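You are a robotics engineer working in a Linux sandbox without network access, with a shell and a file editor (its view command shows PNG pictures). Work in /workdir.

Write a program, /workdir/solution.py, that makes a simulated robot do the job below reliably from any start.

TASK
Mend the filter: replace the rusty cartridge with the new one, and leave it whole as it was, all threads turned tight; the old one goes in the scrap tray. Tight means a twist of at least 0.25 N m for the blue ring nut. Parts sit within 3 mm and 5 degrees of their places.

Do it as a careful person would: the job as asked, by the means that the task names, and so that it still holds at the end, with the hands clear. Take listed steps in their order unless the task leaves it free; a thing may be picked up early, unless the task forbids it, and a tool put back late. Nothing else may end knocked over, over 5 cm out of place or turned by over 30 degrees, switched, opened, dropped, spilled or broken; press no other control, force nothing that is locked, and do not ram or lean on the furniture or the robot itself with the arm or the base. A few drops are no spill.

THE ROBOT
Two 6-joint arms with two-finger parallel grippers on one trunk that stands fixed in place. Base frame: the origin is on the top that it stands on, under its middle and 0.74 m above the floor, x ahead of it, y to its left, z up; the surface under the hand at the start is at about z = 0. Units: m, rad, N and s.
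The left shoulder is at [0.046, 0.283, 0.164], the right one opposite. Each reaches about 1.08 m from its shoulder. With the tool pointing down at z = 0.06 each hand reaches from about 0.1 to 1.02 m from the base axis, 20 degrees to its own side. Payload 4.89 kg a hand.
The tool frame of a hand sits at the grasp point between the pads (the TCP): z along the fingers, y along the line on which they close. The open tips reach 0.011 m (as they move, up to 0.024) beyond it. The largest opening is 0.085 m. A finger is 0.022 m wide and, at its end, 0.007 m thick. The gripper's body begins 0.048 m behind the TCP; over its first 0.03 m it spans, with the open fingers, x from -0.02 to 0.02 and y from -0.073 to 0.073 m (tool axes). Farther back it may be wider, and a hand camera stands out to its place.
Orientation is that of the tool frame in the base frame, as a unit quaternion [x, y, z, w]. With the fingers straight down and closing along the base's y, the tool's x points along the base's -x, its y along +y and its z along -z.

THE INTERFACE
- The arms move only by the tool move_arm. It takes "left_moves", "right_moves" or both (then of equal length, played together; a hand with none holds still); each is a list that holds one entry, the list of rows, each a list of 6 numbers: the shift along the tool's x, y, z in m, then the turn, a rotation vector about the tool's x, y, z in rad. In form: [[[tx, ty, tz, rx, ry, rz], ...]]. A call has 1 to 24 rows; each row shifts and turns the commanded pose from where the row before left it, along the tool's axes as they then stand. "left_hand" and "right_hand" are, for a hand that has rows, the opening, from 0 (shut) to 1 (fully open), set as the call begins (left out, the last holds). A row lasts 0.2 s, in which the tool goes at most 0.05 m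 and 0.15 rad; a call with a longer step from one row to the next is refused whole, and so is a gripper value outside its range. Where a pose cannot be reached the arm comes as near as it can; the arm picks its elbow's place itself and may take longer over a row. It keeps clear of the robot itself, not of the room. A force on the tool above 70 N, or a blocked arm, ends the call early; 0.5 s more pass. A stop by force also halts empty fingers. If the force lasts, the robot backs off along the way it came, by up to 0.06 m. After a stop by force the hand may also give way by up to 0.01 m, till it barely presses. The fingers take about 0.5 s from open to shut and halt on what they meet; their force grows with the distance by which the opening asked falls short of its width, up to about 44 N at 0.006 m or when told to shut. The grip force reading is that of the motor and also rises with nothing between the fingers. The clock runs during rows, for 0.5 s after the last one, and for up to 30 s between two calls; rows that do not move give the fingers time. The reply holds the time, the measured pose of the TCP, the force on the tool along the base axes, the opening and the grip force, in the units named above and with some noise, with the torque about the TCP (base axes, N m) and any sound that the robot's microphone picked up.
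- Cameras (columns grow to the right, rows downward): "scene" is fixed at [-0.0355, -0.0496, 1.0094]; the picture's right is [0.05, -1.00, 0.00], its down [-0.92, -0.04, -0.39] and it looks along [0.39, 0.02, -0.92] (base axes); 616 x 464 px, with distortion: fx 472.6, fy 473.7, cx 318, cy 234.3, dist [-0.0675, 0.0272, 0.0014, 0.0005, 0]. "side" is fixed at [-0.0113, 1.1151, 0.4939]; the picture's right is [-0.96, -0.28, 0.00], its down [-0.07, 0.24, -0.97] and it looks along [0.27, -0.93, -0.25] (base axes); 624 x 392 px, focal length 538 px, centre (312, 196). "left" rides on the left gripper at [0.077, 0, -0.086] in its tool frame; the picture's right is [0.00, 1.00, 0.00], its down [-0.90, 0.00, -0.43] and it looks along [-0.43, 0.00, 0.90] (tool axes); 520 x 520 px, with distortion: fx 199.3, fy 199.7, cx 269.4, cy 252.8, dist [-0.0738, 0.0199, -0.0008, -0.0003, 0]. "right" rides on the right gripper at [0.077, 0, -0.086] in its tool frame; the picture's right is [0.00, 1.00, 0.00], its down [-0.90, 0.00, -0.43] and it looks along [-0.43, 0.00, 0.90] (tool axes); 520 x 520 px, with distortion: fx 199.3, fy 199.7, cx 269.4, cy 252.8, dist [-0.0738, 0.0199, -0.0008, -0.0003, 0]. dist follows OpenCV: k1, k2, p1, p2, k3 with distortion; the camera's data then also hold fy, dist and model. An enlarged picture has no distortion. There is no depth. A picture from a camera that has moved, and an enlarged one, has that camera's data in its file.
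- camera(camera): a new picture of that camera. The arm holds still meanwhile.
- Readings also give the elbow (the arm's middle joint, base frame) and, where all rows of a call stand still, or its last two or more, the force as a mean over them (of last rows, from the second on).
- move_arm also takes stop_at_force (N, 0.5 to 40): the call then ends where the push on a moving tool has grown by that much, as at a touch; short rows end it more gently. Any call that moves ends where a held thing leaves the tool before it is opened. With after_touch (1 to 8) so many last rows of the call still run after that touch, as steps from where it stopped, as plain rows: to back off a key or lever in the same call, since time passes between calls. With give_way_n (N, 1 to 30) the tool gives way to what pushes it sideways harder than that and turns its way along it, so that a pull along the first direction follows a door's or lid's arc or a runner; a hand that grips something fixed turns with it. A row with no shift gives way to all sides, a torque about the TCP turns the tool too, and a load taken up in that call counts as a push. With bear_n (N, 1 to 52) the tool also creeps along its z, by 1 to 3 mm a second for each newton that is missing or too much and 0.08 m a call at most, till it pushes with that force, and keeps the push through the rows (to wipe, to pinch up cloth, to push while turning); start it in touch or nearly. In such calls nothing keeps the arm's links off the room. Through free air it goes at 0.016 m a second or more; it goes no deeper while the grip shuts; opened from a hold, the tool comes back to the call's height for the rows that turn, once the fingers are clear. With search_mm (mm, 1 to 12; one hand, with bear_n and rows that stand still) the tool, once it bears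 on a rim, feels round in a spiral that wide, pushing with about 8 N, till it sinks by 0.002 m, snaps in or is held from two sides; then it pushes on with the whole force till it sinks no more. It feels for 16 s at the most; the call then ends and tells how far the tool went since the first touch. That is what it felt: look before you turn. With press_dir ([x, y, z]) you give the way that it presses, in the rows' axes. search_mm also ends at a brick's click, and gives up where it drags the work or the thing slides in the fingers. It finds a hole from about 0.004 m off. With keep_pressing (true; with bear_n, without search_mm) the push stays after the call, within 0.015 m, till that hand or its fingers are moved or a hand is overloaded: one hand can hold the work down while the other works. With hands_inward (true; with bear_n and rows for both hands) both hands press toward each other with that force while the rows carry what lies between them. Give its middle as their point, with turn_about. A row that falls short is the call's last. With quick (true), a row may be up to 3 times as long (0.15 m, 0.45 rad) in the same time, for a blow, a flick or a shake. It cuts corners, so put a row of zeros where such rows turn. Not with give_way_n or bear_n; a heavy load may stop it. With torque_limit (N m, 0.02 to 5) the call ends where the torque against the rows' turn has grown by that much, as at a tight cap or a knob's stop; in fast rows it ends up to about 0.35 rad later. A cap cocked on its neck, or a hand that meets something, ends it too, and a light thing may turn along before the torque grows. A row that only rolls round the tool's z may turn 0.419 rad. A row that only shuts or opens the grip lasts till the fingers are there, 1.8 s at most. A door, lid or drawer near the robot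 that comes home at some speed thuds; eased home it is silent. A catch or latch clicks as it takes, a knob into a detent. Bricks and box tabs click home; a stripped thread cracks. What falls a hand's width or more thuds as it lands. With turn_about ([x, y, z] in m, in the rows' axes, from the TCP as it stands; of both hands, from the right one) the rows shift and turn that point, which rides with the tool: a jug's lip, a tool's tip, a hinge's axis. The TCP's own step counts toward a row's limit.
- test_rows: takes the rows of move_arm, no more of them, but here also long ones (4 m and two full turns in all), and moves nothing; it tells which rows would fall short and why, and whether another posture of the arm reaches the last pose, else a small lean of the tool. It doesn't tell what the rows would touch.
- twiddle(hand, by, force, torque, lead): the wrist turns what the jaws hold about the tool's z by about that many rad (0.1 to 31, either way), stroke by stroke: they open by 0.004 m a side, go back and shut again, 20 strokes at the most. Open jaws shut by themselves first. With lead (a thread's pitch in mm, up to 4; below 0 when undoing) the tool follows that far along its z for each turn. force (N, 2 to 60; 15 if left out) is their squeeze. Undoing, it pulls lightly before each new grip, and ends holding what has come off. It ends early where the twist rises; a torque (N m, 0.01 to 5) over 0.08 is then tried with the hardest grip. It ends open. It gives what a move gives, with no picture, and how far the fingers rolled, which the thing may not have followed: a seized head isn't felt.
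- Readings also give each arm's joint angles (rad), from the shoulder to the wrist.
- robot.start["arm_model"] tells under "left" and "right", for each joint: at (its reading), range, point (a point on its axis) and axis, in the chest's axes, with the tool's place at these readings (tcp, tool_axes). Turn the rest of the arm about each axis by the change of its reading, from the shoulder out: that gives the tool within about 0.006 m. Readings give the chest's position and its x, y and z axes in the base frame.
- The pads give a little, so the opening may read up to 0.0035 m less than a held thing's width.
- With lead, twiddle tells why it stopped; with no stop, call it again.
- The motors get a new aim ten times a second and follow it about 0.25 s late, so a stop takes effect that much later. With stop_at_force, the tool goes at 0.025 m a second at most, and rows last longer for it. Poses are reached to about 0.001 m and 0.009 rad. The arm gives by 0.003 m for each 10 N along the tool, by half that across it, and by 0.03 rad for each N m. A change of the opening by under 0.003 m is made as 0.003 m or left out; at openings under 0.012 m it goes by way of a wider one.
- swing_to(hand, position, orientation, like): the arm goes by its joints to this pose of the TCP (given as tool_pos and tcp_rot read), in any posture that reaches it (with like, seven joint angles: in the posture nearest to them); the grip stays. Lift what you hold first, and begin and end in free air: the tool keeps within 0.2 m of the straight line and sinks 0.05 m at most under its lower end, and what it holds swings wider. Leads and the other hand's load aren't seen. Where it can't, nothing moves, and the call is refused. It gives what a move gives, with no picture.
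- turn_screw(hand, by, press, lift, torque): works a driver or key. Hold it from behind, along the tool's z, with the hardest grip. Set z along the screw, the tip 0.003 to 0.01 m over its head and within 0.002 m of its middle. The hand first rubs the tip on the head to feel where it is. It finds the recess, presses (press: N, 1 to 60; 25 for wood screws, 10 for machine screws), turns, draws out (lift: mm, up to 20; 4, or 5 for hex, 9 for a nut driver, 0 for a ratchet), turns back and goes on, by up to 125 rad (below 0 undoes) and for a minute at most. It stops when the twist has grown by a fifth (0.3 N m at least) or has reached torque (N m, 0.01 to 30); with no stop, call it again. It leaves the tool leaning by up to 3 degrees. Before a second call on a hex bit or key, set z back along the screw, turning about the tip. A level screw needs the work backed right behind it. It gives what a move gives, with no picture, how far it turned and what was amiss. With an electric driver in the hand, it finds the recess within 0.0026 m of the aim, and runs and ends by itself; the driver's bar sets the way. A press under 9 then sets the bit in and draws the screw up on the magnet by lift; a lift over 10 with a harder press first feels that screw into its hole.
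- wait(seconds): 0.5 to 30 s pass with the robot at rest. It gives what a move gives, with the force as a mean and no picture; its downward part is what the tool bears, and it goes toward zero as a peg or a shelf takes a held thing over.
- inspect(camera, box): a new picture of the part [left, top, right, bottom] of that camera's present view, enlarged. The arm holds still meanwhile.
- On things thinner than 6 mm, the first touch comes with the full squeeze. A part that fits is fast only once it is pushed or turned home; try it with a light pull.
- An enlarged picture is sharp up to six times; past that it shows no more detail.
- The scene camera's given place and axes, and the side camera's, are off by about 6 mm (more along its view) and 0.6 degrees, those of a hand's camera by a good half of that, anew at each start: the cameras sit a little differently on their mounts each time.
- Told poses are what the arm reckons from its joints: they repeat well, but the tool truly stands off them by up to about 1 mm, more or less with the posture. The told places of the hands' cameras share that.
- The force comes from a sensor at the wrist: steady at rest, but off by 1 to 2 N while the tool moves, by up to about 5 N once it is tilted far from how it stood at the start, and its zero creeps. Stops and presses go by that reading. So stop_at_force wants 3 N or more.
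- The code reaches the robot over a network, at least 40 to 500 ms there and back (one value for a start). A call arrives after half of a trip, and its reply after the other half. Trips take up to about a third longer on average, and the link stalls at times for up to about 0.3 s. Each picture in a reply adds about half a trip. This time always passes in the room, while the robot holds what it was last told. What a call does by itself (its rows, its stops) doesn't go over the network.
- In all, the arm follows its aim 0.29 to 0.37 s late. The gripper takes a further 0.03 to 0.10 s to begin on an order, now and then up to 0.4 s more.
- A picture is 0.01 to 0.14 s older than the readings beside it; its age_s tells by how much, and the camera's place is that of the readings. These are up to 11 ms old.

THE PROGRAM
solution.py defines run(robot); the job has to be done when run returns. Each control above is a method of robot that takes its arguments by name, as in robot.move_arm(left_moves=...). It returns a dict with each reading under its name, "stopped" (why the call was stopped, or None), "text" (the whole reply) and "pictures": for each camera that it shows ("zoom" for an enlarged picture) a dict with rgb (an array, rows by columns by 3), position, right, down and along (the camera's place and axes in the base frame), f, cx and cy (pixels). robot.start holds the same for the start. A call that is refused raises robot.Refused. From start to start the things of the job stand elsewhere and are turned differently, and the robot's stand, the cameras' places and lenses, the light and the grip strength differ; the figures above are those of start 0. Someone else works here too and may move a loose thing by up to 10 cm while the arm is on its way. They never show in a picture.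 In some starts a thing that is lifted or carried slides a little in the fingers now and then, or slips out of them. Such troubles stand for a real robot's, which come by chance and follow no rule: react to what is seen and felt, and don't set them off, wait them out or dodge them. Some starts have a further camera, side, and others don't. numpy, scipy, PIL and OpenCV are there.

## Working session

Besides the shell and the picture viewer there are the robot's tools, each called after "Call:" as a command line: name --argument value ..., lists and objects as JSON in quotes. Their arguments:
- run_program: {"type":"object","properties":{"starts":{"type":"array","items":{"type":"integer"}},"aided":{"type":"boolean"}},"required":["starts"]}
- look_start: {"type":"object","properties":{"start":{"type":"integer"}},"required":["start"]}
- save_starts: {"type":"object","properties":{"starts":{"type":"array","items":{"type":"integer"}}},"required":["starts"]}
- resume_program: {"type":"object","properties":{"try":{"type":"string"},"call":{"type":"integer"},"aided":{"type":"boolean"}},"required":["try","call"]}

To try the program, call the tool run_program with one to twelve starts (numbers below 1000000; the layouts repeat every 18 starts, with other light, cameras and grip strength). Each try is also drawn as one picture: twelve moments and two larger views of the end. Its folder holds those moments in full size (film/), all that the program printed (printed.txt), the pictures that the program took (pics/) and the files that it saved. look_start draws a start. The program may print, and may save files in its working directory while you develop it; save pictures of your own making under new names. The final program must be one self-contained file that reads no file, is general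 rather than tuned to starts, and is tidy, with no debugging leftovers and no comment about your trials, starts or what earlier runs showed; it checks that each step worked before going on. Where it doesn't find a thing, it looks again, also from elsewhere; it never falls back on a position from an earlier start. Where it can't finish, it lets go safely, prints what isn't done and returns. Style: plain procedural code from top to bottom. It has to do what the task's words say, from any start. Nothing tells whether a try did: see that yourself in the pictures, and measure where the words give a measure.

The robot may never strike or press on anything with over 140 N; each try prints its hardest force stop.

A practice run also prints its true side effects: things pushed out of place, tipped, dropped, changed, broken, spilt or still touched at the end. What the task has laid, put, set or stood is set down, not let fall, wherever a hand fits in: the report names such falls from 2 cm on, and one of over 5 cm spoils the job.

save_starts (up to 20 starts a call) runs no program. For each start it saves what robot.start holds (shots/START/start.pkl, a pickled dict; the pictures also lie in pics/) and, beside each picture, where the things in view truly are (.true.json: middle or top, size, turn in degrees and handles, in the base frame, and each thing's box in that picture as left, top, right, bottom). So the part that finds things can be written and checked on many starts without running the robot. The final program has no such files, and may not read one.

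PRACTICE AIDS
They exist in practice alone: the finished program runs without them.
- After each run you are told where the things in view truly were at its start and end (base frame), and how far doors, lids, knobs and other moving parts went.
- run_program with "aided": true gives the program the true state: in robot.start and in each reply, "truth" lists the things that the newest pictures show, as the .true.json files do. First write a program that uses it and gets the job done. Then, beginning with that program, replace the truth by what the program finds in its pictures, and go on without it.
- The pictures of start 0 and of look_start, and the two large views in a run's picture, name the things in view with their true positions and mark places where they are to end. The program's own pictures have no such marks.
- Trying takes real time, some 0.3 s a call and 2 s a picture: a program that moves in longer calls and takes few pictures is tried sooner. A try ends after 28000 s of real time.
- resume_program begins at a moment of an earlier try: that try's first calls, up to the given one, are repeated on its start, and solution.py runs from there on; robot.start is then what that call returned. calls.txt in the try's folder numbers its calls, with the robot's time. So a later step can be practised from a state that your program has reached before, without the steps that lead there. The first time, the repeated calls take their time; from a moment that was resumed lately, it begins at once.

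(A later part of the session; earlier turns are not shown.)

```bash
cd /workdir; sed -n 1,420p dev/main.py
```

```text
"""Mend the water filter: swap the rusty cartridge for the new one and close the filter tight."""
from collections import namedtuple
from types import SimpleNamespace

import cv2
import numpy as np
from scipy.optimize import least_squares
from scipy.spatial.transform import Rotation

UP = np.array([0.0, 0.0, 1.0])
DOWN = Rotation.from_quat([0, 1, 0, 0])
FULL_OPENING = 0.085
CAMERA_REACH = 0.077
ATTEMPTS = 4

MAT_Z = 0.012
TRAY_FLOOR_Z = 0.016
TRAVEL_Z = 0.19
REST = {'left': np.array([0.38, 0.42, 0.35]), 'right': np.array([0.38, -0.42, 0.35])}

# Heights count from a part's foot. band is the cylinder whose outline is measured, grip the TCP's
# height on the part, and seat the foot's height on the filter. The dome goes by the nut that hangs on it.
Part = namedtuple('Part', 'radius band height width grip seat')
PARTS = {
    'spigot': Part(0.0075, (0.001, 0.019), 0.019, None, None, 0.053),
    'rusty cartridge': Part(0.014, (0.0, 0.066), 0.066, 0.028, 0.057, 0.053),
    'new cartridge': Part(0.014, (0.0, 0.066), 0.066, 0.028, 0.057, 0.053),
    'plug': Part(0.014, (0.007, 0.010), 0.024, 0.014, 0.036, 0.112),
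    'dome': Part(0.029, (0.0, 0.021), 0.091, 0.040, 0.063, 0.056),
    'nut': Part(0.029, (0.0, 0.021), 0.097, 0.058, 0.015, 0.048),
    'tray': Part(0.075, (0.0, 0.018), 0.030, None, None, None),
}
PARKING = {'dome': (0.13, -0.12), 'plug': (0.14, 0.035), 'rusty cartridge': (0.0, -0.14), 'new cartridge': (0.0, 0.15)}
COLOURS = {'green': (95, 200, 0.07), 'blue': (205, 255, 0.33), 'red': (315, 10, 0.2), 'orange': (10, 38, 0.5),
           'brown': (5, 42, 0.2), 'brass': (25, 100, 0.25)}

PITCH = 0.002
NUT_TILT = np.radians(45)
NUT_PINCH = 0.010
THREAD_TURNS = 4.0
STROKE = np.radians([-65, 85])
TWIST = 0.5


class Failure(Exception):
    """A step did not work."""


# Pictures

def project(pic, points):
    """Pixels at which a picture shows points of the base frame."""
    rel = np.asarray(points) - pic['position']
    depth = np.maximum(rel @ pic['along'], 1e-3)
    x, y = rel @ pic['right'] / depth, rel @ pic['down'] / depth
    if 'dist' in pic:
        k1, k2, p1, p2, k3 = pic['dist']
        r2 = x * x + y * y
        scale = 1 + r2 * (k1 + r2 * (k2 + r2 * k3))
        x, y = (x * scale + 2 * p1 * x * y + p2 * (r2 + 2 * x * x),
                y * scale + p1 * (r2 + 2 * y * y) + 2 * p2 * x * y)
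    return np.stack([pic['cx'] + pic['f'] * x, pic['cy'] + pic.get('fy', pic['f']) * y], -1)


def sample(image, pixels):
    """Interpolated values of an image at a two-dimensional array of pixels; zero outside."""
    return cv2.remap(image, np.clip(pixels, -1e4, 1e4).astype(np.float32), None, cv2.INTER_LINEAR)


def remounted(pic, mount):
    """The picture with its camera shifted and turned, in the camera's own axes."""
    axes = np.column_stack([pic['right'], pic['down'], pic['along']])
    right, down, along = (axes @ Rotation.from_rotvec(mount[3:]).as_matrix()).T
    return dict(pic, position=pic['position'] + axes @ mount[:3], right=right, down=down, along=along)


def plan_view(pic, centre, half, step):
    """The picture redrawn on a level grid round a point, and the grid's points."""
    ticks = np.arange(-half, half + step / 2, step)
    x, y = np.meshgrid(ticks, ticks, indexing='ij')
    points = np.stack([x, y, np.zeros_like(x)], -1) + centre
    return sample(pic['rgb'], project(pic, points)), points


def colour_mask(rgb, colour):
    hue, saturation, value = cv2.split(cv2.cvtColor(rgb.astype(np.float32) / 255, cv2.COLOR_RGB2HSV))
    first, last, palest = COLOURS[colour]
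    return ((hue - first) % 360 <= (last - first) % 360) & (saturation > palest) & (value > 0.1)


def ring_kernel(inner, outer, step):
    ticks = np.arange(-np.ceil(outer / step), np.ceil(outer / step) + 1) * step
    distance = np.hypot(*np.meshgrid(ticks, ticks))
    return ((distance >= inner) & (distance <= outer)).astype(np.uint8)


def ring_mean(image, inner, outer, step):
    """For each cell of a plan view, the mean of the image over a ring round it."""
    kernel = ring_kernel(inner, outer, step)
    return cv2.filter2D(image.astype(np.float32), -1, kernel / kernel.sum(), borderType=cv2.BORDER_CONSTANT)


def likeness(rgb, name, step):
    """How much each cell of a plan view looks like the middle of a part, about 1 at best."""
    if name in ('nut', 'dome'):
        blue = colour_mask(rgb, 'blue')
        return ring_mean(blue, 0.022, 0.028, step) - ring_mean(blue, 0.036, 0.042, step)
    if name == 'plug':
        red = colour_mask(rgb, 'red')
        return ring_mean(red, 0, 0.013, step) - ring_mean(red, 0.017, 0.023, step)
    if name == 'spigot':
        brass = colour_mask(rgb, 'brass')
        return ring_mean(brass, 0.012, 0.018, step) - ring_mean(brass, 0, 0.007, step)
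    if name == 'tray':
        orange = colour_mask(rgb, 'orange')
        return ring_mean(orange, 0.03, 0.066, step) - ring_mean(orange, 0.085, 0.095, step)
    if name == 'rusty cartridge':
        ring = cv2.erode(rgb[..., 0], ring_kernel(0.0105, 0.012, step)).astype(np.float32)
        brown = ring_mean(colour_mask(rgb, 'brown'), 0.009, 0.013, step)
        return 2 * brown * (ring - ring_mean(rgb[..., 0], 0, 0.006, step)) / (ring + 30)
    white = rgb.min(axis=2)
    ring = ring_mean(white, 0.009, 0.013, step)
    beside = np.maximum(ring_mean(white, 0, 0.006, step), ring_mean(white, 0.016, 0.021, step))
    return 2 * (ring - beside) / (ring + 30)


def spot(pic, name, near, half, step, board=None):
    """The likeliest place of a standing part's foot within half of near, and its likeness."""
    rise = PARTS[name].band[1] * UP
    rgb, points = plan_view(pic, near + rise, half + PARTS[name].radius + 0.02, step)
    score = likeness(rgb, name, step) * (np.abs(points - near - rise).max(axis=2) <= half)
    if board is not None:
        score = score * (board_margin(board, points) > 0)
    best = np.unravel_index(np.argmax(score), score.shape)
    return points[best] - rise, score[best]


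def board_margin(board, points):
    """How far points lie inside the board, which is given by its four corners."""
    rel = points[..., :2] - board.mean(axis=0)
    sides = board[1:3] - board[0:2]
    lengths = np.linalg.norm(sides, axis=1)
    return (lengths / 2 - np.abs(rel @ sides.T) / lengths).min(axis=-1)


def edge_image(rgb, name):
    """An image in which the part's outline stands out."""
    r, g, b = cv2.split(cv2.GaussianBlur(rgb.astype(np.float32), (0, 0), 1.5))
    total = r + g + b + 30
    if name in ('nut', 'dome'):
        return (b - r) / total
    if name == 'plug':
        return (r - 2 * g + b) / total
    return cv2.merge([0.2 * np.log(total), (r - g) / total, (b - g) / total])


def outline(eye, name, foot, axis):
    """Points on the outline of a part's band as seen from eye, and the outline's direction there."""
    radius, (bottom, top) = PARTS[name].radius, PARTS[name].band
    across = np.cross(axis, eye - foot + 1e-6)
    across /= np.linalg.norm(across)
    angle = np.linspace(0, 2 * np.pi, 90, endpoint=False)[:, None]
    out = np.cos(angle) * across + np.sin(angle) * np.cross(axis, across)
    along = np.cross(axis, out)
    near = out @ (eye - foot) > radius
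    points = foot + radius * out + np.where(near, bottom, top)[:, None] * axis
    for i in np.flatnonzero(near != np.roll(near, 1)):
        heights = np.arange(bottom + 0.002, top, 0.002)[:, None]
        points = np.vstack([points, foot + radius * out[i] + heights * axis])
        along = np.vstack([along, np.tile(-axis if near[i] else axis, (len(heights), 1))])
    return points, along


def trace(pic, image, points, along, reach):
    """The clear edges within reach (m) of outline points: those points, their edges' pixels and normals."""
    pixels = project(pic, points)
    tangent = project(pic, points + 1e-4 * along) - pixels
    normals = np.column_stack([-tangent[:, 1], tangent[:, 0]]) / np.linalg.norm(tangent, axis=1)[:, None]
    per_metre = pic['f'] / np.mean((points - pic['position']) @ pic['along'])
    offsets = np.linspace(-1, 1, 41)
    rays = pixels[:, None] + offsets[:, None] * reach * per_metre * normals[:, None]
    gap = 0.0004 * per_metre * normals[:, None]
    step = sample(image, rays - gap) - sample(image, rays + gap)
    strength = np.linalg.norm(step, axis=2) if step.ndim == 3 else step
    best = np.argmax(strength * (1 - 0.4 * offsets ** 2), axis=1)
    rows = np.arange(len(points))
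    inside = ((rays > 3) & (rays < np.array(image.shape[1::-1]) - 4)).all(axis=(1, 2))
    clear = inside & (strength[rows, best] > 0.025) & (np.abs(offsets[best]) < 1)
    return points[clear], rays[rows, best][clear], normals[clear] / per_metre


def fit_outline(pic, name, foot, axis=UP, free=(0, 1)):
    """Lay a part's outline on the picture's edges; gives its foot, its axis and the share that fits.

    free picks the ways in which it may move: 0 to 2 are shifts along x, y, z and 3 to 5 turns about them.
    """
    image = edge_image(pic['rgb'], name)
    ways = np.eye(6)[list(free)]
    for reach in (0.003, 0.0015, 0.001):
        points, along = outline(pic['position'], name, foot, axis)
        seen, edges, normals = trace(pic, image, points, along, reach)
        if len(seen) < 12:
            return foot, axis, 0.0

        def misses(amounts):
            shift, turn = np.split(amounts @ ways, 2)
            return ((project(pic, seen + shift + np.cross(turn, seen - foot)) - edges) * normals).sum(axis=1)

        best = least_squares(misses, np.zeros(len(ways)), loss='cauchy', f_scale=0.0004, x_scale='jac')
        shift, turn = np.split(best.x @ ways, 2)
        foot, axis = foot + shift, Rotation.from_rotvec(turn).apply(axis)
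    return foot, axis, np.sum(np.abs(best.fun) < 0.0007) / len(points)


def camera_mount(views, name, foot):
    """The correction of a hand camera's mount under which all its views agree on a part's place."""
    rise = PARTS[name].band[1] * UP

    def misses(unknown):
        mount, point = unknown[:6], np.r_[unknown[6:], foot[2]] + rise
        errors = [mount[:3] / 0.004, mount[3:] / 0.006]
        for pic, seen in views:
            moved = remounted(pic, mount)
            distance = np.linalg.norm(seen + rise - pic['position'])
            errors.append((project(moved, point) - project(pic, seen + rise)) * distance / pic['f'] / 0.0002)
            errors.append([(np.linalg.norm(point - moved['position']) - distance) / 0.002])
        return np.concatenate(errors)

    best = least_squares(misses, np.r_[np.zeros(6), foot[:2]], x_scale=1e-3)
    return best.x[:6], np.r_[best.x[6:], foot[2]], np.sqrt(np.mean(best.fun ** 2))


# Moves

def pose(rig, hand):
    return np.array(rig.last[f'{hand}_tool_pos']), Rotation.from_quat(rig.last[f'{hand}_tcp_rot'])


def width(rig, hand):
    return rig.last[f'{hand}_gripper_width']


def facing(yaw, tilt=0.0):
    """The tool pointing down, tilted with its camera on top, and turned about the vertical."""
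    return Rotation.from_euler('yz', [tilt, yaw]) * DOWN


def line(start, end, step=0.045):
    """Poses along the straight way between two poses, the last one twice so that the arm catches up."""
    shift, turn = end[0] - start[0], (start[1].inv() * end[1]).as_rotvec()
    count = int(np.ceil(max(np.linalg.norm(shift) / step, np.linalg.norm(turn) / 0.14, 1)))
    shares = np.arange(1, count + 1) / count
    return [(start[0] + shift * s, start[1] * Rotation.from_rotvec(turn * s)) for s in shares] + [end]


def follow(rig, hand, poses, opening=None, **options):
    """Play poses, from where the hand is now; gives why it stopped early, or None."""
    poses = [pose(rig, hand)] + poses
    rows = [np.r_[r0.inv().apply(p1 - p0), (r0.inv() * r1).as_rotvec()].tolist()
            for (p0, r0), (p1, r1) in zip(poses, poses[1:])]
    if opening is not None:
        options[f'{hand}_hand'] = min(1.0, opening / FULL_OPENING)
    for first in range(0, len(rows), 24):
        rig.last = rig.robot.move_arm(**{f'{hand}_moves': [rows[first:first + 24]]}, **options)
        if rig.held and width(rig, hand) < PARTS[rig.held].width - 0.003:
            name, rig.held = rig.held, None
            raise Failure(f'the {name} slipped out of the fingers')
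        if rig.last['stopped']:
            return rig.last['stopped']
    return None


def stay(rig, hand, rows, opening=None, **options):
    return follow(rig, hand, [pose(rig, hand)] * rows, opening, **options)


def go(rig, hand, position, rotation=DOWN, within=0.004, step=0.045, opening=None):
    """Go straight through free air to a pose, and correct until the hand is that near to it."""
    for _ in range(ATTEMPTS):
        stopped = follow(rig, hand, line(pose(rig, hand), (position, rotation), step), opening)
        if stopped:
            raise Failure(f'the {hand} hand was stopped: {stopped}')
        miss = np.linalg.norm(pose(rig, hand)[0] - position)
        if miss < within:
            return
    if miss > 0.005:
        raise Failure(f'the {hand} hand cannot reach {np.round(position, 3)}')


def travel(rig, hand, position, rotation=DOWN, over=TRAVEL_Z, step=0.045, **options):
    """Rise to at least the height over, cross, and sink to a pose."""
    here, turned = pose(rig, hand)
    if np.linalg.norm(here[:2] - position[:2]) > 0.015 or (turned.inv() * rotation).magnitude() > 0.1:
        height = max(here[2], position[2], over)
        if height > here[2] + 0.005:
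            go(rig, hand, np.r_[here[:2], height], turned, 0.01, step)
        if height > position[2] + 0.005:
            go(rig, hand, np.r_[position[:2], height], rotation, 0.01, step)
    go(rig, hand, position, rotation, step=step, **options)


def feel(rig, hand, position, force=4):
    """Go slowly to a place, and tell whether something was touched on the way."""
    here, rotation = pose(rig, hand)
    return bool(follow(rig, hand, line((here, rotation), (position, rotation), 0.004), stop_at_force=force))


def rest(rig, hand):
    if np.linalg.norm(pose(rig, hand)[0] - REST[hand]) > 0.03:
        travel(rig, hand, REST[hand], within=0.02)


# Looking

def look(rig, hand, point, radius):
    """An enlarged picture of the surroundings of a point, from the hand's camera."""
    start = rig.robot.start
    first = remounted(start['pictures'][hand], rig.mount[hand])
    position, rotation = pose(rig, hand)
    back = Rotation.from_quat(start[f'{hand}_tcp_rot']) * rotation.inv()
    point = back.apply(point - position) + start[f'{hand}_tool_pos']
    middle = project(first, point)
    half = radius * first['f'] / ((point - first['position']) @ first['along'])
    box = np.clip(np.r_[middle - half, middle + half], 0, np.tile(first['rgb'].shape[1::-1], 2))
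    reply = rig.robot.inspect(camera=hand, box=[int(edge) for edge in box])
    return remounted(reply['pictures']['zoom'], rig.mount[hand])


def picture(rig, camera):
    return remounted(rig.robot.camera(camera=camera)['pictures'][camera], rig.mount.get(camera, np.zeros(6)))


def measure(rig, hand, name, near, free=(0, 1)):
    """The foot of a part that stands within about 3 cm of near, or None if it is not there; and the picture."""
    part = PARTS[name]
    pic = look(rig, hand, near + part.band[1] * UP, part.radius + 0.035)
    foot, score = spot(pic, name, near, 0.03, 0.001)
    foot, _, share = fit_outline(pic, name, foot, free=free)
    return (foot if score > 0.4 and share > 0.55 else None), pic


def find_board(pic):
    """The corners of the green work board."""
    rgb, points = plan_view(pic, np.array([0.35, 0.0, MAT_Z]), 0.6, 0.004)
    green = cv2.morphologyEx(colour_mask(rgb, 'green').astype(np.uint8), cv2.MORPH_OPEN, np.ones((3, 3)))
    count, labels, stats, _ = cv2.connectedComponentsWithStats(green)
    largest = labels == 1 + np.argmax(stats[1:, cv2.CC_STAT_AREA])
    return cv2.boxPoints(cv2.minAreaRect(points[largest][:, :2].astype(np.float32)))


def sight(rig, pic, name):
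    """Note where on the board a wide picture shows a standing part; tells whether it does."""
    level = np.r_[rig.board.mean(axis=0), rig.place[name][2]]
    foot, score = spot(pic, name, level, 0.4, 0.002, rig.board)
    if score > 0.45:
        rig.place[name] = foot
    return score > 0.45


def search(rig, hand, name):
    """Look over the board from several places for a part that is not where it was."""
    for shift in ((0.0, 0.0), (0.08, 0.0)):
        travel(rig, hand, np.r_[rig.place[name][:2] + shift, 0.30])
        if sight(rig, picture(rig, hand), name):
            return
    raise Failure(f'the {name} was not found')


def find(rig, hand, name):
    """Bring the hand over a standing part, and give the part's foot as measured from there."""
    for _ in range(2 * ATTEMPTS):
        near = rig.place[name]
        travel(rig, hand, near + (PARTS[name].height + 0.05) * UP)
        foot, _ = measure(rig, hand, name, near)
        if foot is None:
            search(rig, hand, name)
            continue
        rig.place[name] = foot
        if np.linalg.norm(foot - near) < 0.008:
            return foot
    raise Failure(f'the {name} could not be measured')


def seat(axis, name):
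    """Where a part's foot belongs on the filter whose axis passes through a point."""
    return np.r_[axis[:2], PARTS[name].seat]


def find_filter(rig, hand, top):
    """Measure the filter's axis by the part that is seen on top of it."""
    rig.place[top] = seat(rig.axis, top)
    rig.axis = find(rig, hand, top)


def survey(rig):
    """Find the board and the things on it in the scene camera's picture."""
    for hand in REST:
        rest(rig, hand)
    pic = picture(rig, 'scene')
    rig.board = find_board(pic)
    for name, level in (('nut', PARTS['nut'].seat), ('new cartridge', MAT_Z), ('tray', MAT_Z)):
        rig.place[name] = np.r_[rig.board.mean(axis=0), level]
        if not sight(rig, pic, name):
            raise Failure(f'the {name} was not found')
    rig.axis = rig.place.pop('nut')
    for name in ('rusty cartridge', 'plug', 'dome'):
        rig.place[name] = seat(rig.axis, name)


def calibrate(rig, hand):
    """Correct the hand camera's mount by looking at the plug from several sides."""
    foot, views = seat(rig.axis, 'plug'), []
    rig.mount[hand] = np.zeros(6)
    for yaw, lead, height in ((0, CAMERA_REACH, 0.20), (-90, 0, 0.185), (0, 0, 0.185), (90, 0, 0.185), (0, 0, 0.24)):
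        rotation = facing(np.radians(yaw))
        travel(rig, hand, np.r_[foot[:2], height] - rotation.apply([lead, 0, 0]), rotation, over=0.0)
        stay(rig, hand, 1)
        seen, pic = measure(rig, hand, 'plug', foot, free=(0, 1, 2))
        if seen is None:
            raise Failure('the plug was not seen')
```

```bash
cd /workdir; sed -n '421,$p' dev/main.py
```

```text
        views.append((pic, seen))
        foot = seat(views[0][1], 'plug')
    rig.mount[hand], rig.axis, error = camera_mount(views, 'plug', foot)


# Handling parts

def free_spot(rig, name):
    """The place on the board nearest to a part's parking place where the hand has room."""
    ticks = np.arange(-0.15, 0.151, 0.005)
    shifts = np.stack(np.meshgrid(ticks, ticks), -1).reshape(-1, 2)
    spots = rig.axis[:2] + PARKING[name] + shifts
    lack = np.maximum(0.06 - board_margin(rig.board, spots), 0)
    others = [(rig.axis, 0.14)] + [(foot, PARTS[other].radius + 0.085) for other, foot in rig.place.items() if other != name]
    for foot, room in others:
        lack += np.maximum(room - np.linalg.norm(spots - foot[:2], axis=1), 0)
    return np.r_[spots[np.argmin(np.linalg.norm(shifts, axis=1) + 20 * lack)], MAT_Z]


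def pick_up(rig, hand, name):
    """Grip a standing part from above and lift it a little; tells whether it came off."""
    part = PARTS[name]
    foot = find(rig, hand, name)
    go(rig, hand, foot + (part.height + 0.035) * UP, within=0.001, opening=part.width + 0.025)
    if feel(rig, hand, foot + part.grip * UP, 6):
        raise Failure(f'the fingers met something beside the {name}')
    if np.linalg.norm(pose(rig, hand)[0] - foot - part.grip * UP) > 0.001:
        go(rig, hand, foot + part.grip * UP, within=0.001)
    stay(rig, hand, 4, part.width - 0.006)
    if abs(width(rig, hand) - part.width) > 0.003:
        raise Failure(f'the {name} was not gripped')
    position, rotation = pose(rig, hand)
    rig.held, rig.grasp = name, rotation.inv().apply(foot - position) * (1, 0, 1)
    if feel(rig, hand, position + 0.015 * UP, 6):
        feel(rig, hand, position)
        release(rig, hand)
        return False
    look(rig, hand, pose(rig, hand)[0] - (part.grip - part.height / 2) * UP, 0.055)
    return True


def carry(rig, hand, foot, clearance):
    """Carry the held part to that height over a place, clear of whatever stands near the way."""
    part = PARTS[rig.held]
    here = pose(rig, hand)[0]
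    way = np.linspace(here[:2], foot[:2], 30)
    tops = [place[2] + PARTS[name].height for name, place in rig.place.items()
            if name != rig.held and np.linalg.norm(way - place[:2], axis=1).min() < PARTS[name].radius + 0.06]
    height = max(tops + [foot[2] + clearance - 0.025]) + 0.025 + part.grip
    travel(rig, hand, foot + clearance * UP - DOWN.apply(rig.grasp), over=height, step=0.025, within=0.0008)
    look(rig, hand, pose(rig, hand)[0] - (part.grip - part.height / 2) * UP, 0.055)


def lower(rig, hand, foot):
    """Lower the held part toward a place until it touches; gives how far it stays short of it."""
    target = foot - DOWN.apply(rig.grasp)
    feel(rig, hand, np.r_[pose(rig, hand)[0][:2], target[2] - 0.006])
    return pose(rig, hand)[0][2] - target[2]


def release(rig, hand):
    name, rig.held = rig.held, None
    part = PARTS[name]
    position, rotation = pose(rig, hand)
    stay(rig, hand, 3, part.width + 0.02)
    go(rig, hand, position + (part.height - part.grip + 0.05) * UP, rotation, step=0.02)


def set_down(rig, hand, foot):
    """Stand the held part at a place and see that it stands there."""
    name = rig.held
    carry(rig, hand, foot, 0.04 if foot[2] == TRAY_FLOOR_Z else 0.025)
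    if lower(rig, hand, foot) > 0.015:
        raise Failure(f'something is in the way of the {name}')
    rig.place[name] = foot
    release(rig, hand)
    find(rig, hand, name)


def insert(rig, hand, below):
    """Put the held part into its place on the filter, on top of the part below, and see that it sits there."""
    name = rig.held
    foot = seat(rig.axis, name)
    carry(rig, hand, foot, PARTS[below].seat + PARTS[below].height - foot[2] + 0.025)
    for _ in range(3):
        if lower(rig, hand, foot) < 0.002:
            break
        stay(rig, hand, 4, bear_n=8, search_mm=4)
        if pose(rig, hand)[0][2] < (foot - DOWN.apply(rig.grasp))[2] + 0.002:
            break
    else:
        raise Failure(f'the {name} does not go into its place')
    rig.place[name] = foot
    release(rig, hand)
    if np.linalg.norm(find(rig, hand, name) - foot) > 0.0035:
        raise Failure(f'the {name} does not sit in its place')


# The ring nut

def nut_yaw(rig):
    closing = pose(rig, 'right')[1].apply([0, 1, 0])
    return np.arctan2(-closing[0], closing[1])


def nut_pose(rig, yaw, turns):
    """The hand's pose for gripping the nut when that is undone by so many turns."""
    rotation = facing(yaw, NUT_TILT)
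    height = PARTS['nut'].grip + PITCH * np.clip(turns, 0, THREAD_TURNS)
    return seat(rig.axis, 'nut') + height * UP - rotation.apply([0, 0, NUT_PINCH]), rotation


def swing(rig, yaw, rise=0.0, step=0.14, **options):
    """Swing the hand about the filter's axis to a yaw; gives why it stopped early, or None."""
    position, rotation = pose(rig, 'right')
    angle = yaw - nut_yaw(rig)
    count = int(np.ceil(abs(angle) / step))
    poses = []
    for share in np.arange(1, count + 1) / count:
        turn = Rotation.from_rotvec(angle * share * UP)
        poses.append((rig.axis + turn.apply(position - rig.axis) + rise * share * UP, turn * rotation))
    return follow(rig, 'right', poses + poses[-1:], **options)


def reach_nut(rig, yaw, turns):
    position, rotation = nut_pose(rig, yaw, turns)
    go(rig, 'right', np.r_[position[:2], TRAVEL_Z], rotation, within=0.003, opening=0.075)
    go(rig, 'right', position + 0.02 * UP, rotation, step=0.025, within=0.002)
    if feel(rig, 'right', position, 6):
        raise Failure('the fingers met something beside the ring nut')


def grip_nut(rig, yaw, turns):
    if abs(yaw - nut_yaw(rig)) > 0.1:
        swing(rig, yaw)
    go(rig, 'right', *nut_pose(rig, yaw, turns), within=0.001, step=0.02)
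    stay(rig, 'right', 3, 0.0)
    if abs(width(rig, 'right') - PARTS['nut'].width) > 0.004:
        raise Failure('the ring nut was not gripped')


def open_at_nut(rig):
    stay(rig, 'right', 2, 0.075)


def twist(rig):
    """The torque that the hand feels about the filter's axis, with the sensor's offset in it."""
    rig.last = rig.robot.wait(seconds=0.5)
    return rig.last['right_wrist_torque'][2]


def undo_nut(rig, done, turns):
    """Undo the nut, which is already undone by done turns, by some more."""
    find_filter(rig, 'right', 'plug')
    reach_nut(rig, STROKE[0], done)
    per_stroke = (STROKE[1] - STROKE[0]) / (2 * np.pi)
    for undone in np.arange(done, done + turns, per_stroke):
        grip_nut(rig, STROKE[0], undone)
        stopped = swing(rig, STROKE[1], PITCH * np.clip(THREAD_TURNS - undone, 0, per_stroke))
        open_at_nut(rig)
        if stopped:
            raise Failure(f'the ring nut does not turn: {stopped}')
    travel(rig, 'right', np.r_[rig.axis[:2], TRAVEL_Z + 0.01])


def holds_twist(rig, turns):
    """Turn the nut on in small steps, and tell whether it takes the wanted twist."""
    swing(rig, STROKE[1])
    slack = twist(rig)
    grip_nut(rig, STROKE[1], turns)
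    for _ in range(12):
        swing(rig, nut_yaw(rig) - 0.03)
        taken = twist(rig)
        if taken - slack > TWIST:
            break
    open_at_nut(rig)
    return taken - twist(rig) > 0.8 * TWIST


def do_up_nut(rig):
    """Screw the nut on until it is tight; gives the turns that this took."""
    find_filter(rig, 'right', 'plug')
    reach_nut(rig, STROKE[1], THREAD_TURNS)
    per_stroke = (STROKE[1] - STROKE[0]) / (2 * np.pi)
    turns = 0.0
    while turns < THREAD_TURNS + 3:
        grip_nut(rig, STROKE[1], THREAD_TURNS - turns)
        step = 0.14 if turns < THREAD_TURNS - 1 else 0.06
        stopped = swing(rig, STROKE[0], -PITCH * per_stroke - 0.0005, step, torque_limit=0.4)
        open_at_nut(rig)
        turns += max((STROKE[1] - nut_yaw(rig)) / (2 * np.pi), 0.1)
        if stopped and holds_twist(rig, THREAD_TURNS - turns):
            travel(rig, 'right', np.r_[rig.axis[:2], TRAVEL_Z + 0.01])
            return turns
    raise Failure('the ring nut does not get tight')


# The job

def prepare(rig):
    survey(rig)
    calibrate(rig, 'left')
    rest(rig, 'left')
    calibrate(rig, 'right')


def unscrew(rig):
    undo_nut(rig, 0.0, THREAD_TURNS + 0.1)


def remove_dome(rig):
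    pic = picture(rig, 'right')
    for name in ('tray', 'new cartridge'):
        sight(rig, pic, name)
    if not pick_up(rig, 'right', 'dome'):
        undo_nut(rig, THREAD_TURNS, 0.8)
        raise Failure('the ring nut still holds the dome')
    set_down(rig, 'right', free_spot(rig, 'dome'))


def remove_plug(rig):
    if not pick_up(rig, 'right', 'plug'):
        raise Failure('the plug does not come off')
    set_down(rig, 'right', free_spot(rig, 'plug'))


def scrap_cartridge(rig):
    if not pick_up(rig, 'right', 'rusty cartridge'):
        raise Failure('the rusty cartridge does not come off')
    for _ in range(ATTEMPTS):
        tray = rig.place['tray']
        carry(rig, 'right', tray, 0.075)
        if not sight(rig, picture(rig, 'right'), 'tray'):
            raise Failure('the tray was not found')
        if np.linalg.norm(rig.place['tray'] - tray) < 0.02:
            break
    set_down(rig, 'right', np.r_[rig.place['tray'][:2], TRAY_FLOOR_Z])


def fit_part(rig, hand, name, below):
    rest(rig, 'left' if hand == 'right' else 'right')
    find_filter(rig, hand, below)
    if not pick_up(rig, hand, name):
        raise Failure(f'the {name} cannot be lifted')
    insert(rig, hand, below)


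def screw_tight(rig):
    do_up_nut(rig)
    find_filter(rig, 'right', 'plug')
    measure(rig, 'right', 'nut', seat(rig.axis, 'nut'))


def let_go(rig):
    """Put down whatever is held, and lift the hands clear."""
    for hand in REST:
        if np.linalg.norm(pose(rig, hand)[0] - REST[hand]) > 0.03:
            picture(rig, hand)
            if rig.held:
                set_down(rig, hand, free_spot(rig, rig.held))
            position, rotation = pose(rig, hand)
            stay(rig, hand, 2, width(rig, hand) + 0.015)
            go(rig, hand, np.r_[position[:2], max(position[2], TRAVEL_Z)], rotation, step=0.025)
            picture(rig, hand)
            picture(rig, 'scene')


STEPS = (
    ('find the parts', prepare, ()),
    ('undo the ring nut', unscrew, ()),
    ('take off the dome', remove_dome, ()),
    ('take off the plug', remove_plug, ()),
    ('put the rusty cartridge in the tray', scrap_cartridge, ()),
    ('fit the new cartridge', fit_part, ('left', 'new cartridge', 'spigot')),
    ('fit the plug', fit_part, ('right', 'plug', 'new cartridge')),
    ('fit the dome', fit_part, ('right', 'dome', 'plug')),
    ('screw the ring nut tight', screw_tight, ()),
)


def run(robot):
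    rig = SimpleNamespace(robot=robot, last=robot.start, mount={hand: np.zeros(6) for hand in REST},
                          board=None, axis=None, place={}, held=None, grasp=None)
    for number, (_, step, arguments) in enumerate(STEPS):
        for _ in range(ATTEMPTS):
            try:
                step(rig, *arguments)
                break
            except Failure as error:
                print(f'{error}')
                let_go(rig)
        else:
            print('Not done: ' + '; '.join(text for text, _, _ in STEPS[number:]))
            break
    for hand in REST:
        rest(rig, hand)
```

```bash
cd /workdir; for d in runs/019_*; do echo "== $d: $(grep -c '^ *#' $d/log.txt) calls; holds_twist $(grep -c '> holds_twist' $d/log.txt); search $(grep -c '> search' $d/log.txt); !! $(grep -c '!!' $d/log.txt); $(grep '= do_up_nut' $d/log.txt)"; grep '= twist' $d/log.txt | tail -6 | awk '{printf "%s ", $NF}'; echo; done
```

```text
== runs/019_start107: 442 calls; holds_twist 10; search 0; !! 0; = do_up_nut  -> 3.2493
0.5900 0.6600 0.6600 0.8200 0.9400 0.3000 
== runs/019_start108: 296 calls; holds_twist 1; search 0; !! 0; = do_up_nut  -> 3.8460
0.4100 0.4700 0.5500 0.5600 0.8300 0.1000 
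== runs/019_start109: 296 calls; holds_twist 1; search 0; !! 0; = do_up_nut  -> 3.8478
0.0700 0.3900 0.3400 0.7000 0.1100 
== runs/019_start110: 290 calls; holds_twist 1; search 0; !! 0; = do_up_nut  -> 3.8522
-0.3100 0.1300 0.1800 0.2500 -0.3900 
== runs/019_start111: 296 calls; holds_twist 1; search 0; !! 0; = do_up_nut  -> 3.8459
0.5400 0.6600 0.5900 0.6000 0.7900 0.2600 
== runs/019_start112: 451 calls; holds_twist 10; search 0; !! 0; = do_up_nut  -> 3.2281
0.4400 0.4500 0.4800 0.5100 0.6700 0.1300 
== runs/019_start113: 300 calls; holds_twist 1; search 0; !! 0; = do_up_nut  -> 3.8499
-0.2600 0.2300 0.0900 0.0500 0.3700 -0.3600 
== runs/019_start114: 301 calls; holds_twist 1; search 0; !! 0; = do_up_nut  -> 3.8522
-0.0600 0.3100 0.4300 0.6700 -0.0500 
== runs/019_start115: 305 calls; holds_twist 1; search 1; !! 0; = do_up_nut  -> 3.8493
0.0700 0.3600 0.4300 0.5100 0.7000 0.0300 
== runs/019_start116: 492 calls; holds_twist 12; search 0; !! 0; = do_up_nut  -> 3.1390
0.0900 0.1100 0.3500 0.5200 0.6200 0.1500 
== runs/019_start117: 300 calls; holds_twist 1; search 0; !! 0; = do_up_nut  -> 3.8510
-0.1700 0.3300 0.4400 -0.1300 
== runs/019_start118: 299 calls; holds_twist 1; search 0; !! 0; = do_up_nut  -> 3.8503
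0.0700 0.4600 0.6600 0.0600 
```

```bash
cd /workdir; sed -n '/> do_up_nut/,$p' runs/019_start107/log.txt | cut -c1-230 | sed -n 1,110p
```

```text
> do_up_nut 
  > find right plug
    #223 t431 r 2 [0.3000 0.0070 0.1861] R[-0.3 0.2 -0.0] F [0.5 0.6 1.2] Tz 0.0 w 0.0601 gf 0.0  
    #224 inspect {'camera': 'right', 'box': [213, 204, 327, 317]} 
    = spot plug [0.3002 0.0069 0.1120] 0.0300 0.0010 -> ([0.2982 0.0069 0.1120], 0.9676)
    = fit_outline plug [0.2982 0.0069 0.1120] -> ([0.3000 0.0072 0.1120], [0.0000 0.0000 1.0000], 0.9674)
  = find right plug -> [0.3000 0.0072 0.1120]
  #225 t435 r 13 [0.3008 0.0145 0.1901] R[-0.3 44.8 84.8] F [-3.1 0.2 -1.9] Tz 0.3 w 0.0749 gf 0.1 {'right_hand': 0.882} 
  #226 t437 r 5 [0.3005 0.0138 0.0977] R[-0.4 45.2 84.7] F [-3.5 1.0 -0.7] Tz 0.38 w 0.0749 gf 0.1  
  #227 t439 r 6 [0.3008 0.0146 0.0782] R[-0.3 45.1 84.7] F [-1.8 0.3 -1.6] Tz 0.19 w 0.0749 gf 0.0 {'stop_at_force': 6} 
  #228 t441 r 2 [0.3007 0.0139 0.0781] R[0.5 45.1 85.2] F [-2.8 0.4 -1.1] Tz 0.29 w 0.0749 gf 0.1  
  #229 t442 r 3 [0.3007 0.0143 0.0784] R[0.5 45.1 85.4] F [-2.0 0.9 -1.3] Tz 0.22 w 0.0587 gf 30.7 {'right_hand': 0.0} 
  #230 t447 r 20 [0.3059 0.0013 0.0776] R[0.7 45.2 -37.7] F [0.4 2.0 -1.8] Tz 0.24 w 0.0587 gf 29.8 {'torque_limit': 0.4} ['stopped in row 17 (right hand): the torque grew by the amount asked; the commanded pose is now the measure
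  #231 t449 r 2 [0.3059 0.0013 0.0776] R[0.7 45.2 -37.7] F [0.5 3.6 -2.2] Tz 0.24 w 0.0752 gf 0.0 {'right_hand': 0.882} 
  > holds_twist 3.6580
    #232 t453 r 17 [0.3019 0.0154 0.0767] R[0.8 45.6 85.5] F [-2.4 0.5 -2.0] Tz 0.25 w 0.0752 gf 0.0  
    = twist  -> 0.2600
    #234 t456 r 2 [0.3009 0.0143 0.0777] R[-0.5 44.5 84.9] F [-3.4 0.7 -1.7] Tz 0.33 w 0.0752 gf 0.1  
    #235 t457 r 3 [0.3002 0.0144 0.0775] R[-0.5 44.5 84.9] F [-5.5 2.0 -1.3] Tz 0.24 w 0.0583 gf 30.6 {'right_hand': 0.0} 
    #236 t459 r 2 [0.3005 0.0144 0.0775] R[-0.5 44.6 83.3] F [-5.6 1.1 -1.9] Tz 0.25 w 0.0583 gf 30.8  
    = twist  -> 0.2300
    #238 t461 r 2 [0.3008 0.0143 0.0775] R[-0.6 44.7 81.4] F [-5.5 0.2 -0.9] Tz 0.27 w 0.0583 gf 30.8  
    = twist  -> 0.2300
    #240 t464 r 2 [0.3010 0.0143 0.0774] R[-0.6 44.8 79.8] F [-2.5 0.9 -2.5] Tz 0.3 w 0.0583 gf 30.2  
    = twist  -> 0.3200
    #242 t466 r 2 [0.3013 0.0142 0.0774] R[-0.7 44.7 77.9] F [-2.9 1.3 -1.8] Tz 0.31 w 0.0583 gf 30.0  
    = twist  -> 0.2600
    #244 t469 r 2 [0.3015 0.0146 0.0776] R[-0.6 44.6 76.1] F [-4.0 1.1 -2.4] Tz 0.35 w 0.0583 gf 30.3  
    = twist  -> 0.3100
    #246 t472 r 2 [0.3018 0.0146 0.0776] R[-0.6 44.6 74.5] F [-2.3 0.4 -2.1] Tz 0.25 w 0.0583 gf 31.0  
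    = twist  -> 0.2400
    #248 t474 r 2 [0.3020 0.0145 0.0776] R[-0.6 44.6 72.9] F [-3.2 0.7 -2.7] Tz 0.32 w 0.0583 gf 30.0  
    = twist  -> 0.3300
    #250 t477 r 2 [0.3024 0.0142 0.0775] R[-0.6 44.8 71.1] F [-3.2 0.9 -2.3] Tz 0.31 w 0.0583 gf 30.4  
    = twist  -> 0.2700
    #252 t479 r 2 [0.3026 0.0142 0.0774] R[-0.7 44.6 69.5] F [-3.9 1.9 -2.8] Tz 0.39 w 0.0583 gf 30.5  
    = twist  -> 0.3700
    #254 t482 r 2 [0.3028 0.0141 0.0774] R[-0.7 44.5 67.5] F [-3.1 0.1 -2.5] Tz 0.33 w 0.0583 gf 30.2  
    = twist  -> 0.3300
    #256 t484 r 2 [0.3032 0.0138 0.0772] R[-0.6 44.6 66.1] F [-3.6 0.8 -3.1] Tz 0.34 w 0.0583 gf 30.4  
    = twist  -> 0.3400
    #258 t487 r 2 [0.3034 0.0137 0.0772] R[-0.6 44.6 64.1] F [-3.0 1.5 -2.8] Tz 0.35 w 0.0583 gf 30.3  
    = twist  -> 0.3400
    #260 t490 r 2 [0.3035 0.0137 0.0771] R[-0.0 44.8 64.6] F [-3.5 1.0 -2.6] Tz 0.33 w 0.0756 gf 0.1 {'right_hand': 0.882} 
    = twist  -> 0.3400
  = holds_twist 3.6580 -> False
  #262 t493 r 4 [0.3009 0.0140 0.0773] R[-0.4 44.8 84.6] F [-2.7 0.3 -2.5] Tz 0.26 w 0.0756 gf 0.1  
  #263 t494 r 2 [0.3009 0.0140 0.0772] R[-0.4 44.8 84.5] F [-2.6 0.7 -2.8] Tz 0.26 w 0.0756 gf 0.1  
  #264 t496 r 3 [0.3008 0.0142 0.0774] R[0.3 45.1 85.3] F [-2.0 1.4 -1.7] Tz 0.24 w 0.058 gf 30.6 {'right_hand': 0.0} 
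  #265 t501 r 20 [0.3064 0.0018 0.0765] R[0.3 45.1 -35.9] F [0.2 1.0 -3.2] Tz 0.22 w 0.058 gf 30.8 {'torque_limit': 0.4} ['stopped in row 16 (right hand): the torque grew by the amount asked; the commanded pose is now the measured
  #266 t502 r 2 [0.3064 0.0019 0.0764] R[0.5 45.1 -35.6] F [0.3 3.5 -3.3] Tz 0.22 w 0.0756 gf 0.1 {'right_hand': 0.882} 
  > holds_twist 3.3220
    #267 t507 r 17 [0.3016 0.0156 0.0767] R[0.8 45.4 85.8] F [-3.3 0.1 -2.1] Tz 0.32 w 0.0756 gf 0.1  
    = twist  -> 0.3300
    #269 t509 r 2 [0.3002 0.0145 0.0770] R[0.1 44.9 85.3] F [-3.0 0.9 -2.1] Tz 0.3 w 0.0756 gf 0.0  
    #270 t511 r 3 [0.3006 0.0146 0.0772] R[-0.1 44.9 85.0] F [-2.6 0.5 -1.5] Tz 0.25 w 0.059 gf 31.0 {'right_hand': 0.0} 
    #271 t512 r 2 [0.3009 0.0146 0.0770] R[-0.1 44.9 83.5] F [-2.4 0.1 -1.7] Tz 0.27 w 0.059 gf 30.8  
    = twist  -> 0.2600
    #273 t515 r 2 [0.3011 0.0146 0.0770] R[-0.1 44.8 81.7] F [-2.2 0.3 -1.4] Tz 0.29 w 0.059 gf 29.9  
    = twist  -> 0.3000
    #275 t518 r 2 [0.3014 0.0145 0.0770] R[-0.0 44.9 80.2] F [-2.5 0.4 -1.9] Tz 0.32 w 0.059 gf 30.5  
    = twist  -> 0.3200
    #277 t520 r 2 [0.3014 0.0146 0.0770] R[-0.1 44.9 78.3] F [-3.4 1.2 -2.4] Tz 0.31 w 0.059 gf 30.6  
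    = twist  -> 0.3100
    #279 t523 r 2 [0.3017 0.0145 0.0770] R[-0.1 44.9 76.6] F [-3.1 0.7 -1.5] Tz 0.34 w 0.059 gf 30.1  
    = twist  -> 0.3200
    #281 t525 r 2 [0.3019 0.0145 0.0770] R[-0.1 44.9 75.0] F [-3.2 0.8 -2.5] Tz 0.37 w 0.059 gf 30.6  
    = twist  -> 0.3800
    #283 t528 r 2 [0.3022 0.0143 0.0771] R[-0.1 44.9 73.2] F [-2.9 1.3 -3.5] Tz 0.38 w 0.059 gf 30.7  
    = twist  -> 0.3800
    #285 t530 r 2 [0.3025 0.0142 0.0771] R[-0.2 44.9 71.4] F [-3.4 1.1 -2.7] Tz 0.33 w 0.059 gf 30.5  
    = twist  -> 0.3300
    #287 t533 r 2 [0.3027 0.0141 0.0771] R[0.1 44.8 69.8] F [-3.8 0.7 -2.6] Tz 0.36 w 0.059 gf 31.2  
    = twist  -> 0.3800
    #289 t536 r 2 [0.3029 0.0140 0.0772] R[-0.0 44.9 68.1] F [-3.1 0.8 -3.2] Tz 0.39 w 0.059 gf 30.3  
    = twist  -> 0.3400
    #291 t538 r 2 [0.3031 0.0139 0.0772] R[-0.0 44.9 66.7] F [-0.4 0.7 -2.7] Tz 0.4 w 0.059 gf 30.3  
    = twist  -> 0.4100
    #293 t541 r 2 [0.3033 0.0138 0.0772] R[-0.0 44.9 64.5] F [-2.9 1.1 -2.5] Tz 0.33 w 0.059 gf 30.8  
    = twist  -> 0.3200
    #295 t543 r 2 [0.3023 0.0138 0.0769] R[-0.0 44.9 64.5] F [-2.8 1.4 -2.3] Tz 0.29 w 0.0752 gf 0.0 {'right_hand': 0.882} 
    = twist  -> 0.2600
  = holds_twist 3.3220 -> False
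  #297 t546 r 4 [0.3005 0.0142 0.0764] R[-0.2 44.9 84.8] F [-2.6 0.6 -2.5] Tz 0.26 w 0.0752 gf 0.0  
  #298 t548 r 2 [0.3004 0.0144 0.0774] R[-0.2 44.8 84.7] F [-2.2 1.0 -2.6] Tz 0.21 w 0.0752 gf 0.0  
  #299 t549 r 3 [0.3004 0.0146 0.0776] R[-0.1 44.9 84.8] F [-3.2 1.0 -2.2] Tz 0.31 w 0.0587 gf 30.7 {'right_hand': 0.0} 
  #300 t554 r 20 [0.3058 0.0011 0.0769] R[0.2 45.0 -41.9] F [0.2 1.9 -1.9] Tz 0.15 w 0.0587 gf 30.7 {'torque_limit': 0.4} ['stopped in row 17 (right hand): the torque grew by the amount asked; the commanded pose is now the measure
  #301 t556 r 2 [0.3059 0.0011 0.0768] R[0.2 45.0 -41.5] F [0.1 3.2 -1.7] Tz 0.18 w 0.0752 gf 0.0 {'right_hand': 0.882} 
  > holds_twist 2.9702
    #302 t560 r 17 [0.3014 0.0161 0.0767] R[0.0 45.1 85.0] F [-2.9 0.3 -1.7] Tz 0.28 w 0.0752 gf 0.0  
    = twist  -> 0.2700
    #304 t563 r 2 [0.3010 0.0140 0.0768] R[0.0 45.1 85.0] F [-3.2 0.5 -2.3] Tz 0.32 w 0.0752 gf 0.2  
    #305 t565 r 3 [0.3006 0.0144 0.0764] R[0.2 45.1 85.1] F [-2.9 0.8 -2.0] Tz 0.29 w 0.0583 gf 30.4 {'right_hand': 0.0} 
    #306 t566 r 2 [0.3008 0.0143 0.0764] R[0.2 45.1 83.8] F [-2.3 0.9 -1.6] Tz 0.26 w 0.0583 gf 30.3  
    = twist  -> 0.2600
    #308 t568 r 2 [0.3011 0.0143 0.0763] R[0.2 45.1 81.7] F [-2.7 0.6 -2.6] Tz 0.32 w 0.0583 gf 30.2  
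    = twist  -> 0.3100
    #310 t571 r 2 [0.3013 0.0143 0.0763] R[0.2 45.1 80.0] F [-3.0 0.3 -1.5] Tz 0.34 w 0.0583 gf 30.9  
    = twist  -> 0.3300
    #312 t574 r 2 [0.3015 0.0142 0.0763] R[0.2 45.1 78.5] F [-3.6 0.7 -1.4] Tz 0.34 w 0.058 gf 30.2  
    = twist  -> 0.3300
    #314 t576 r 2 [0.3016 0.0141 0.0764] R[0.2 45.1 76.7] F [-3.1 0.4 -2.0] Tz 0.34 w 0.058 gf 30.5  
    = twist  -> 0.3200
    #316 t579 r 2 [0.3019 0.0140 0.0764] R[0.2 45.2 74.8] F [-3.2 1.3 -2.4] Tz 0.38 w 0.058 gf 30.6  
    = twist  -> 0.3600
    #318 t581 r 2 [0.3021 0.0139 0.0764] R[0.1 45.1 73.3] F [-3.3 1.2 -2.1] Tz 0.39 w 0.058 gf 30.6  
    = twist  -> 0.3700
    #320 t584 r 2 [0.3023 0.0138 0.0763] R[0.2 45.0 71.3] F [-4.0 1.4 -1.7] Tz 0.39 w 0.058 gf 30.7  
    = twist  -> 0.3800
    #322 t586 r 2 [0.3025 0.0138 0.0763] R[0.2 45.1 69.9] F [-4.2 1.2 -1.8] Tz 0.43 w 0.058 gf 30.7  
```

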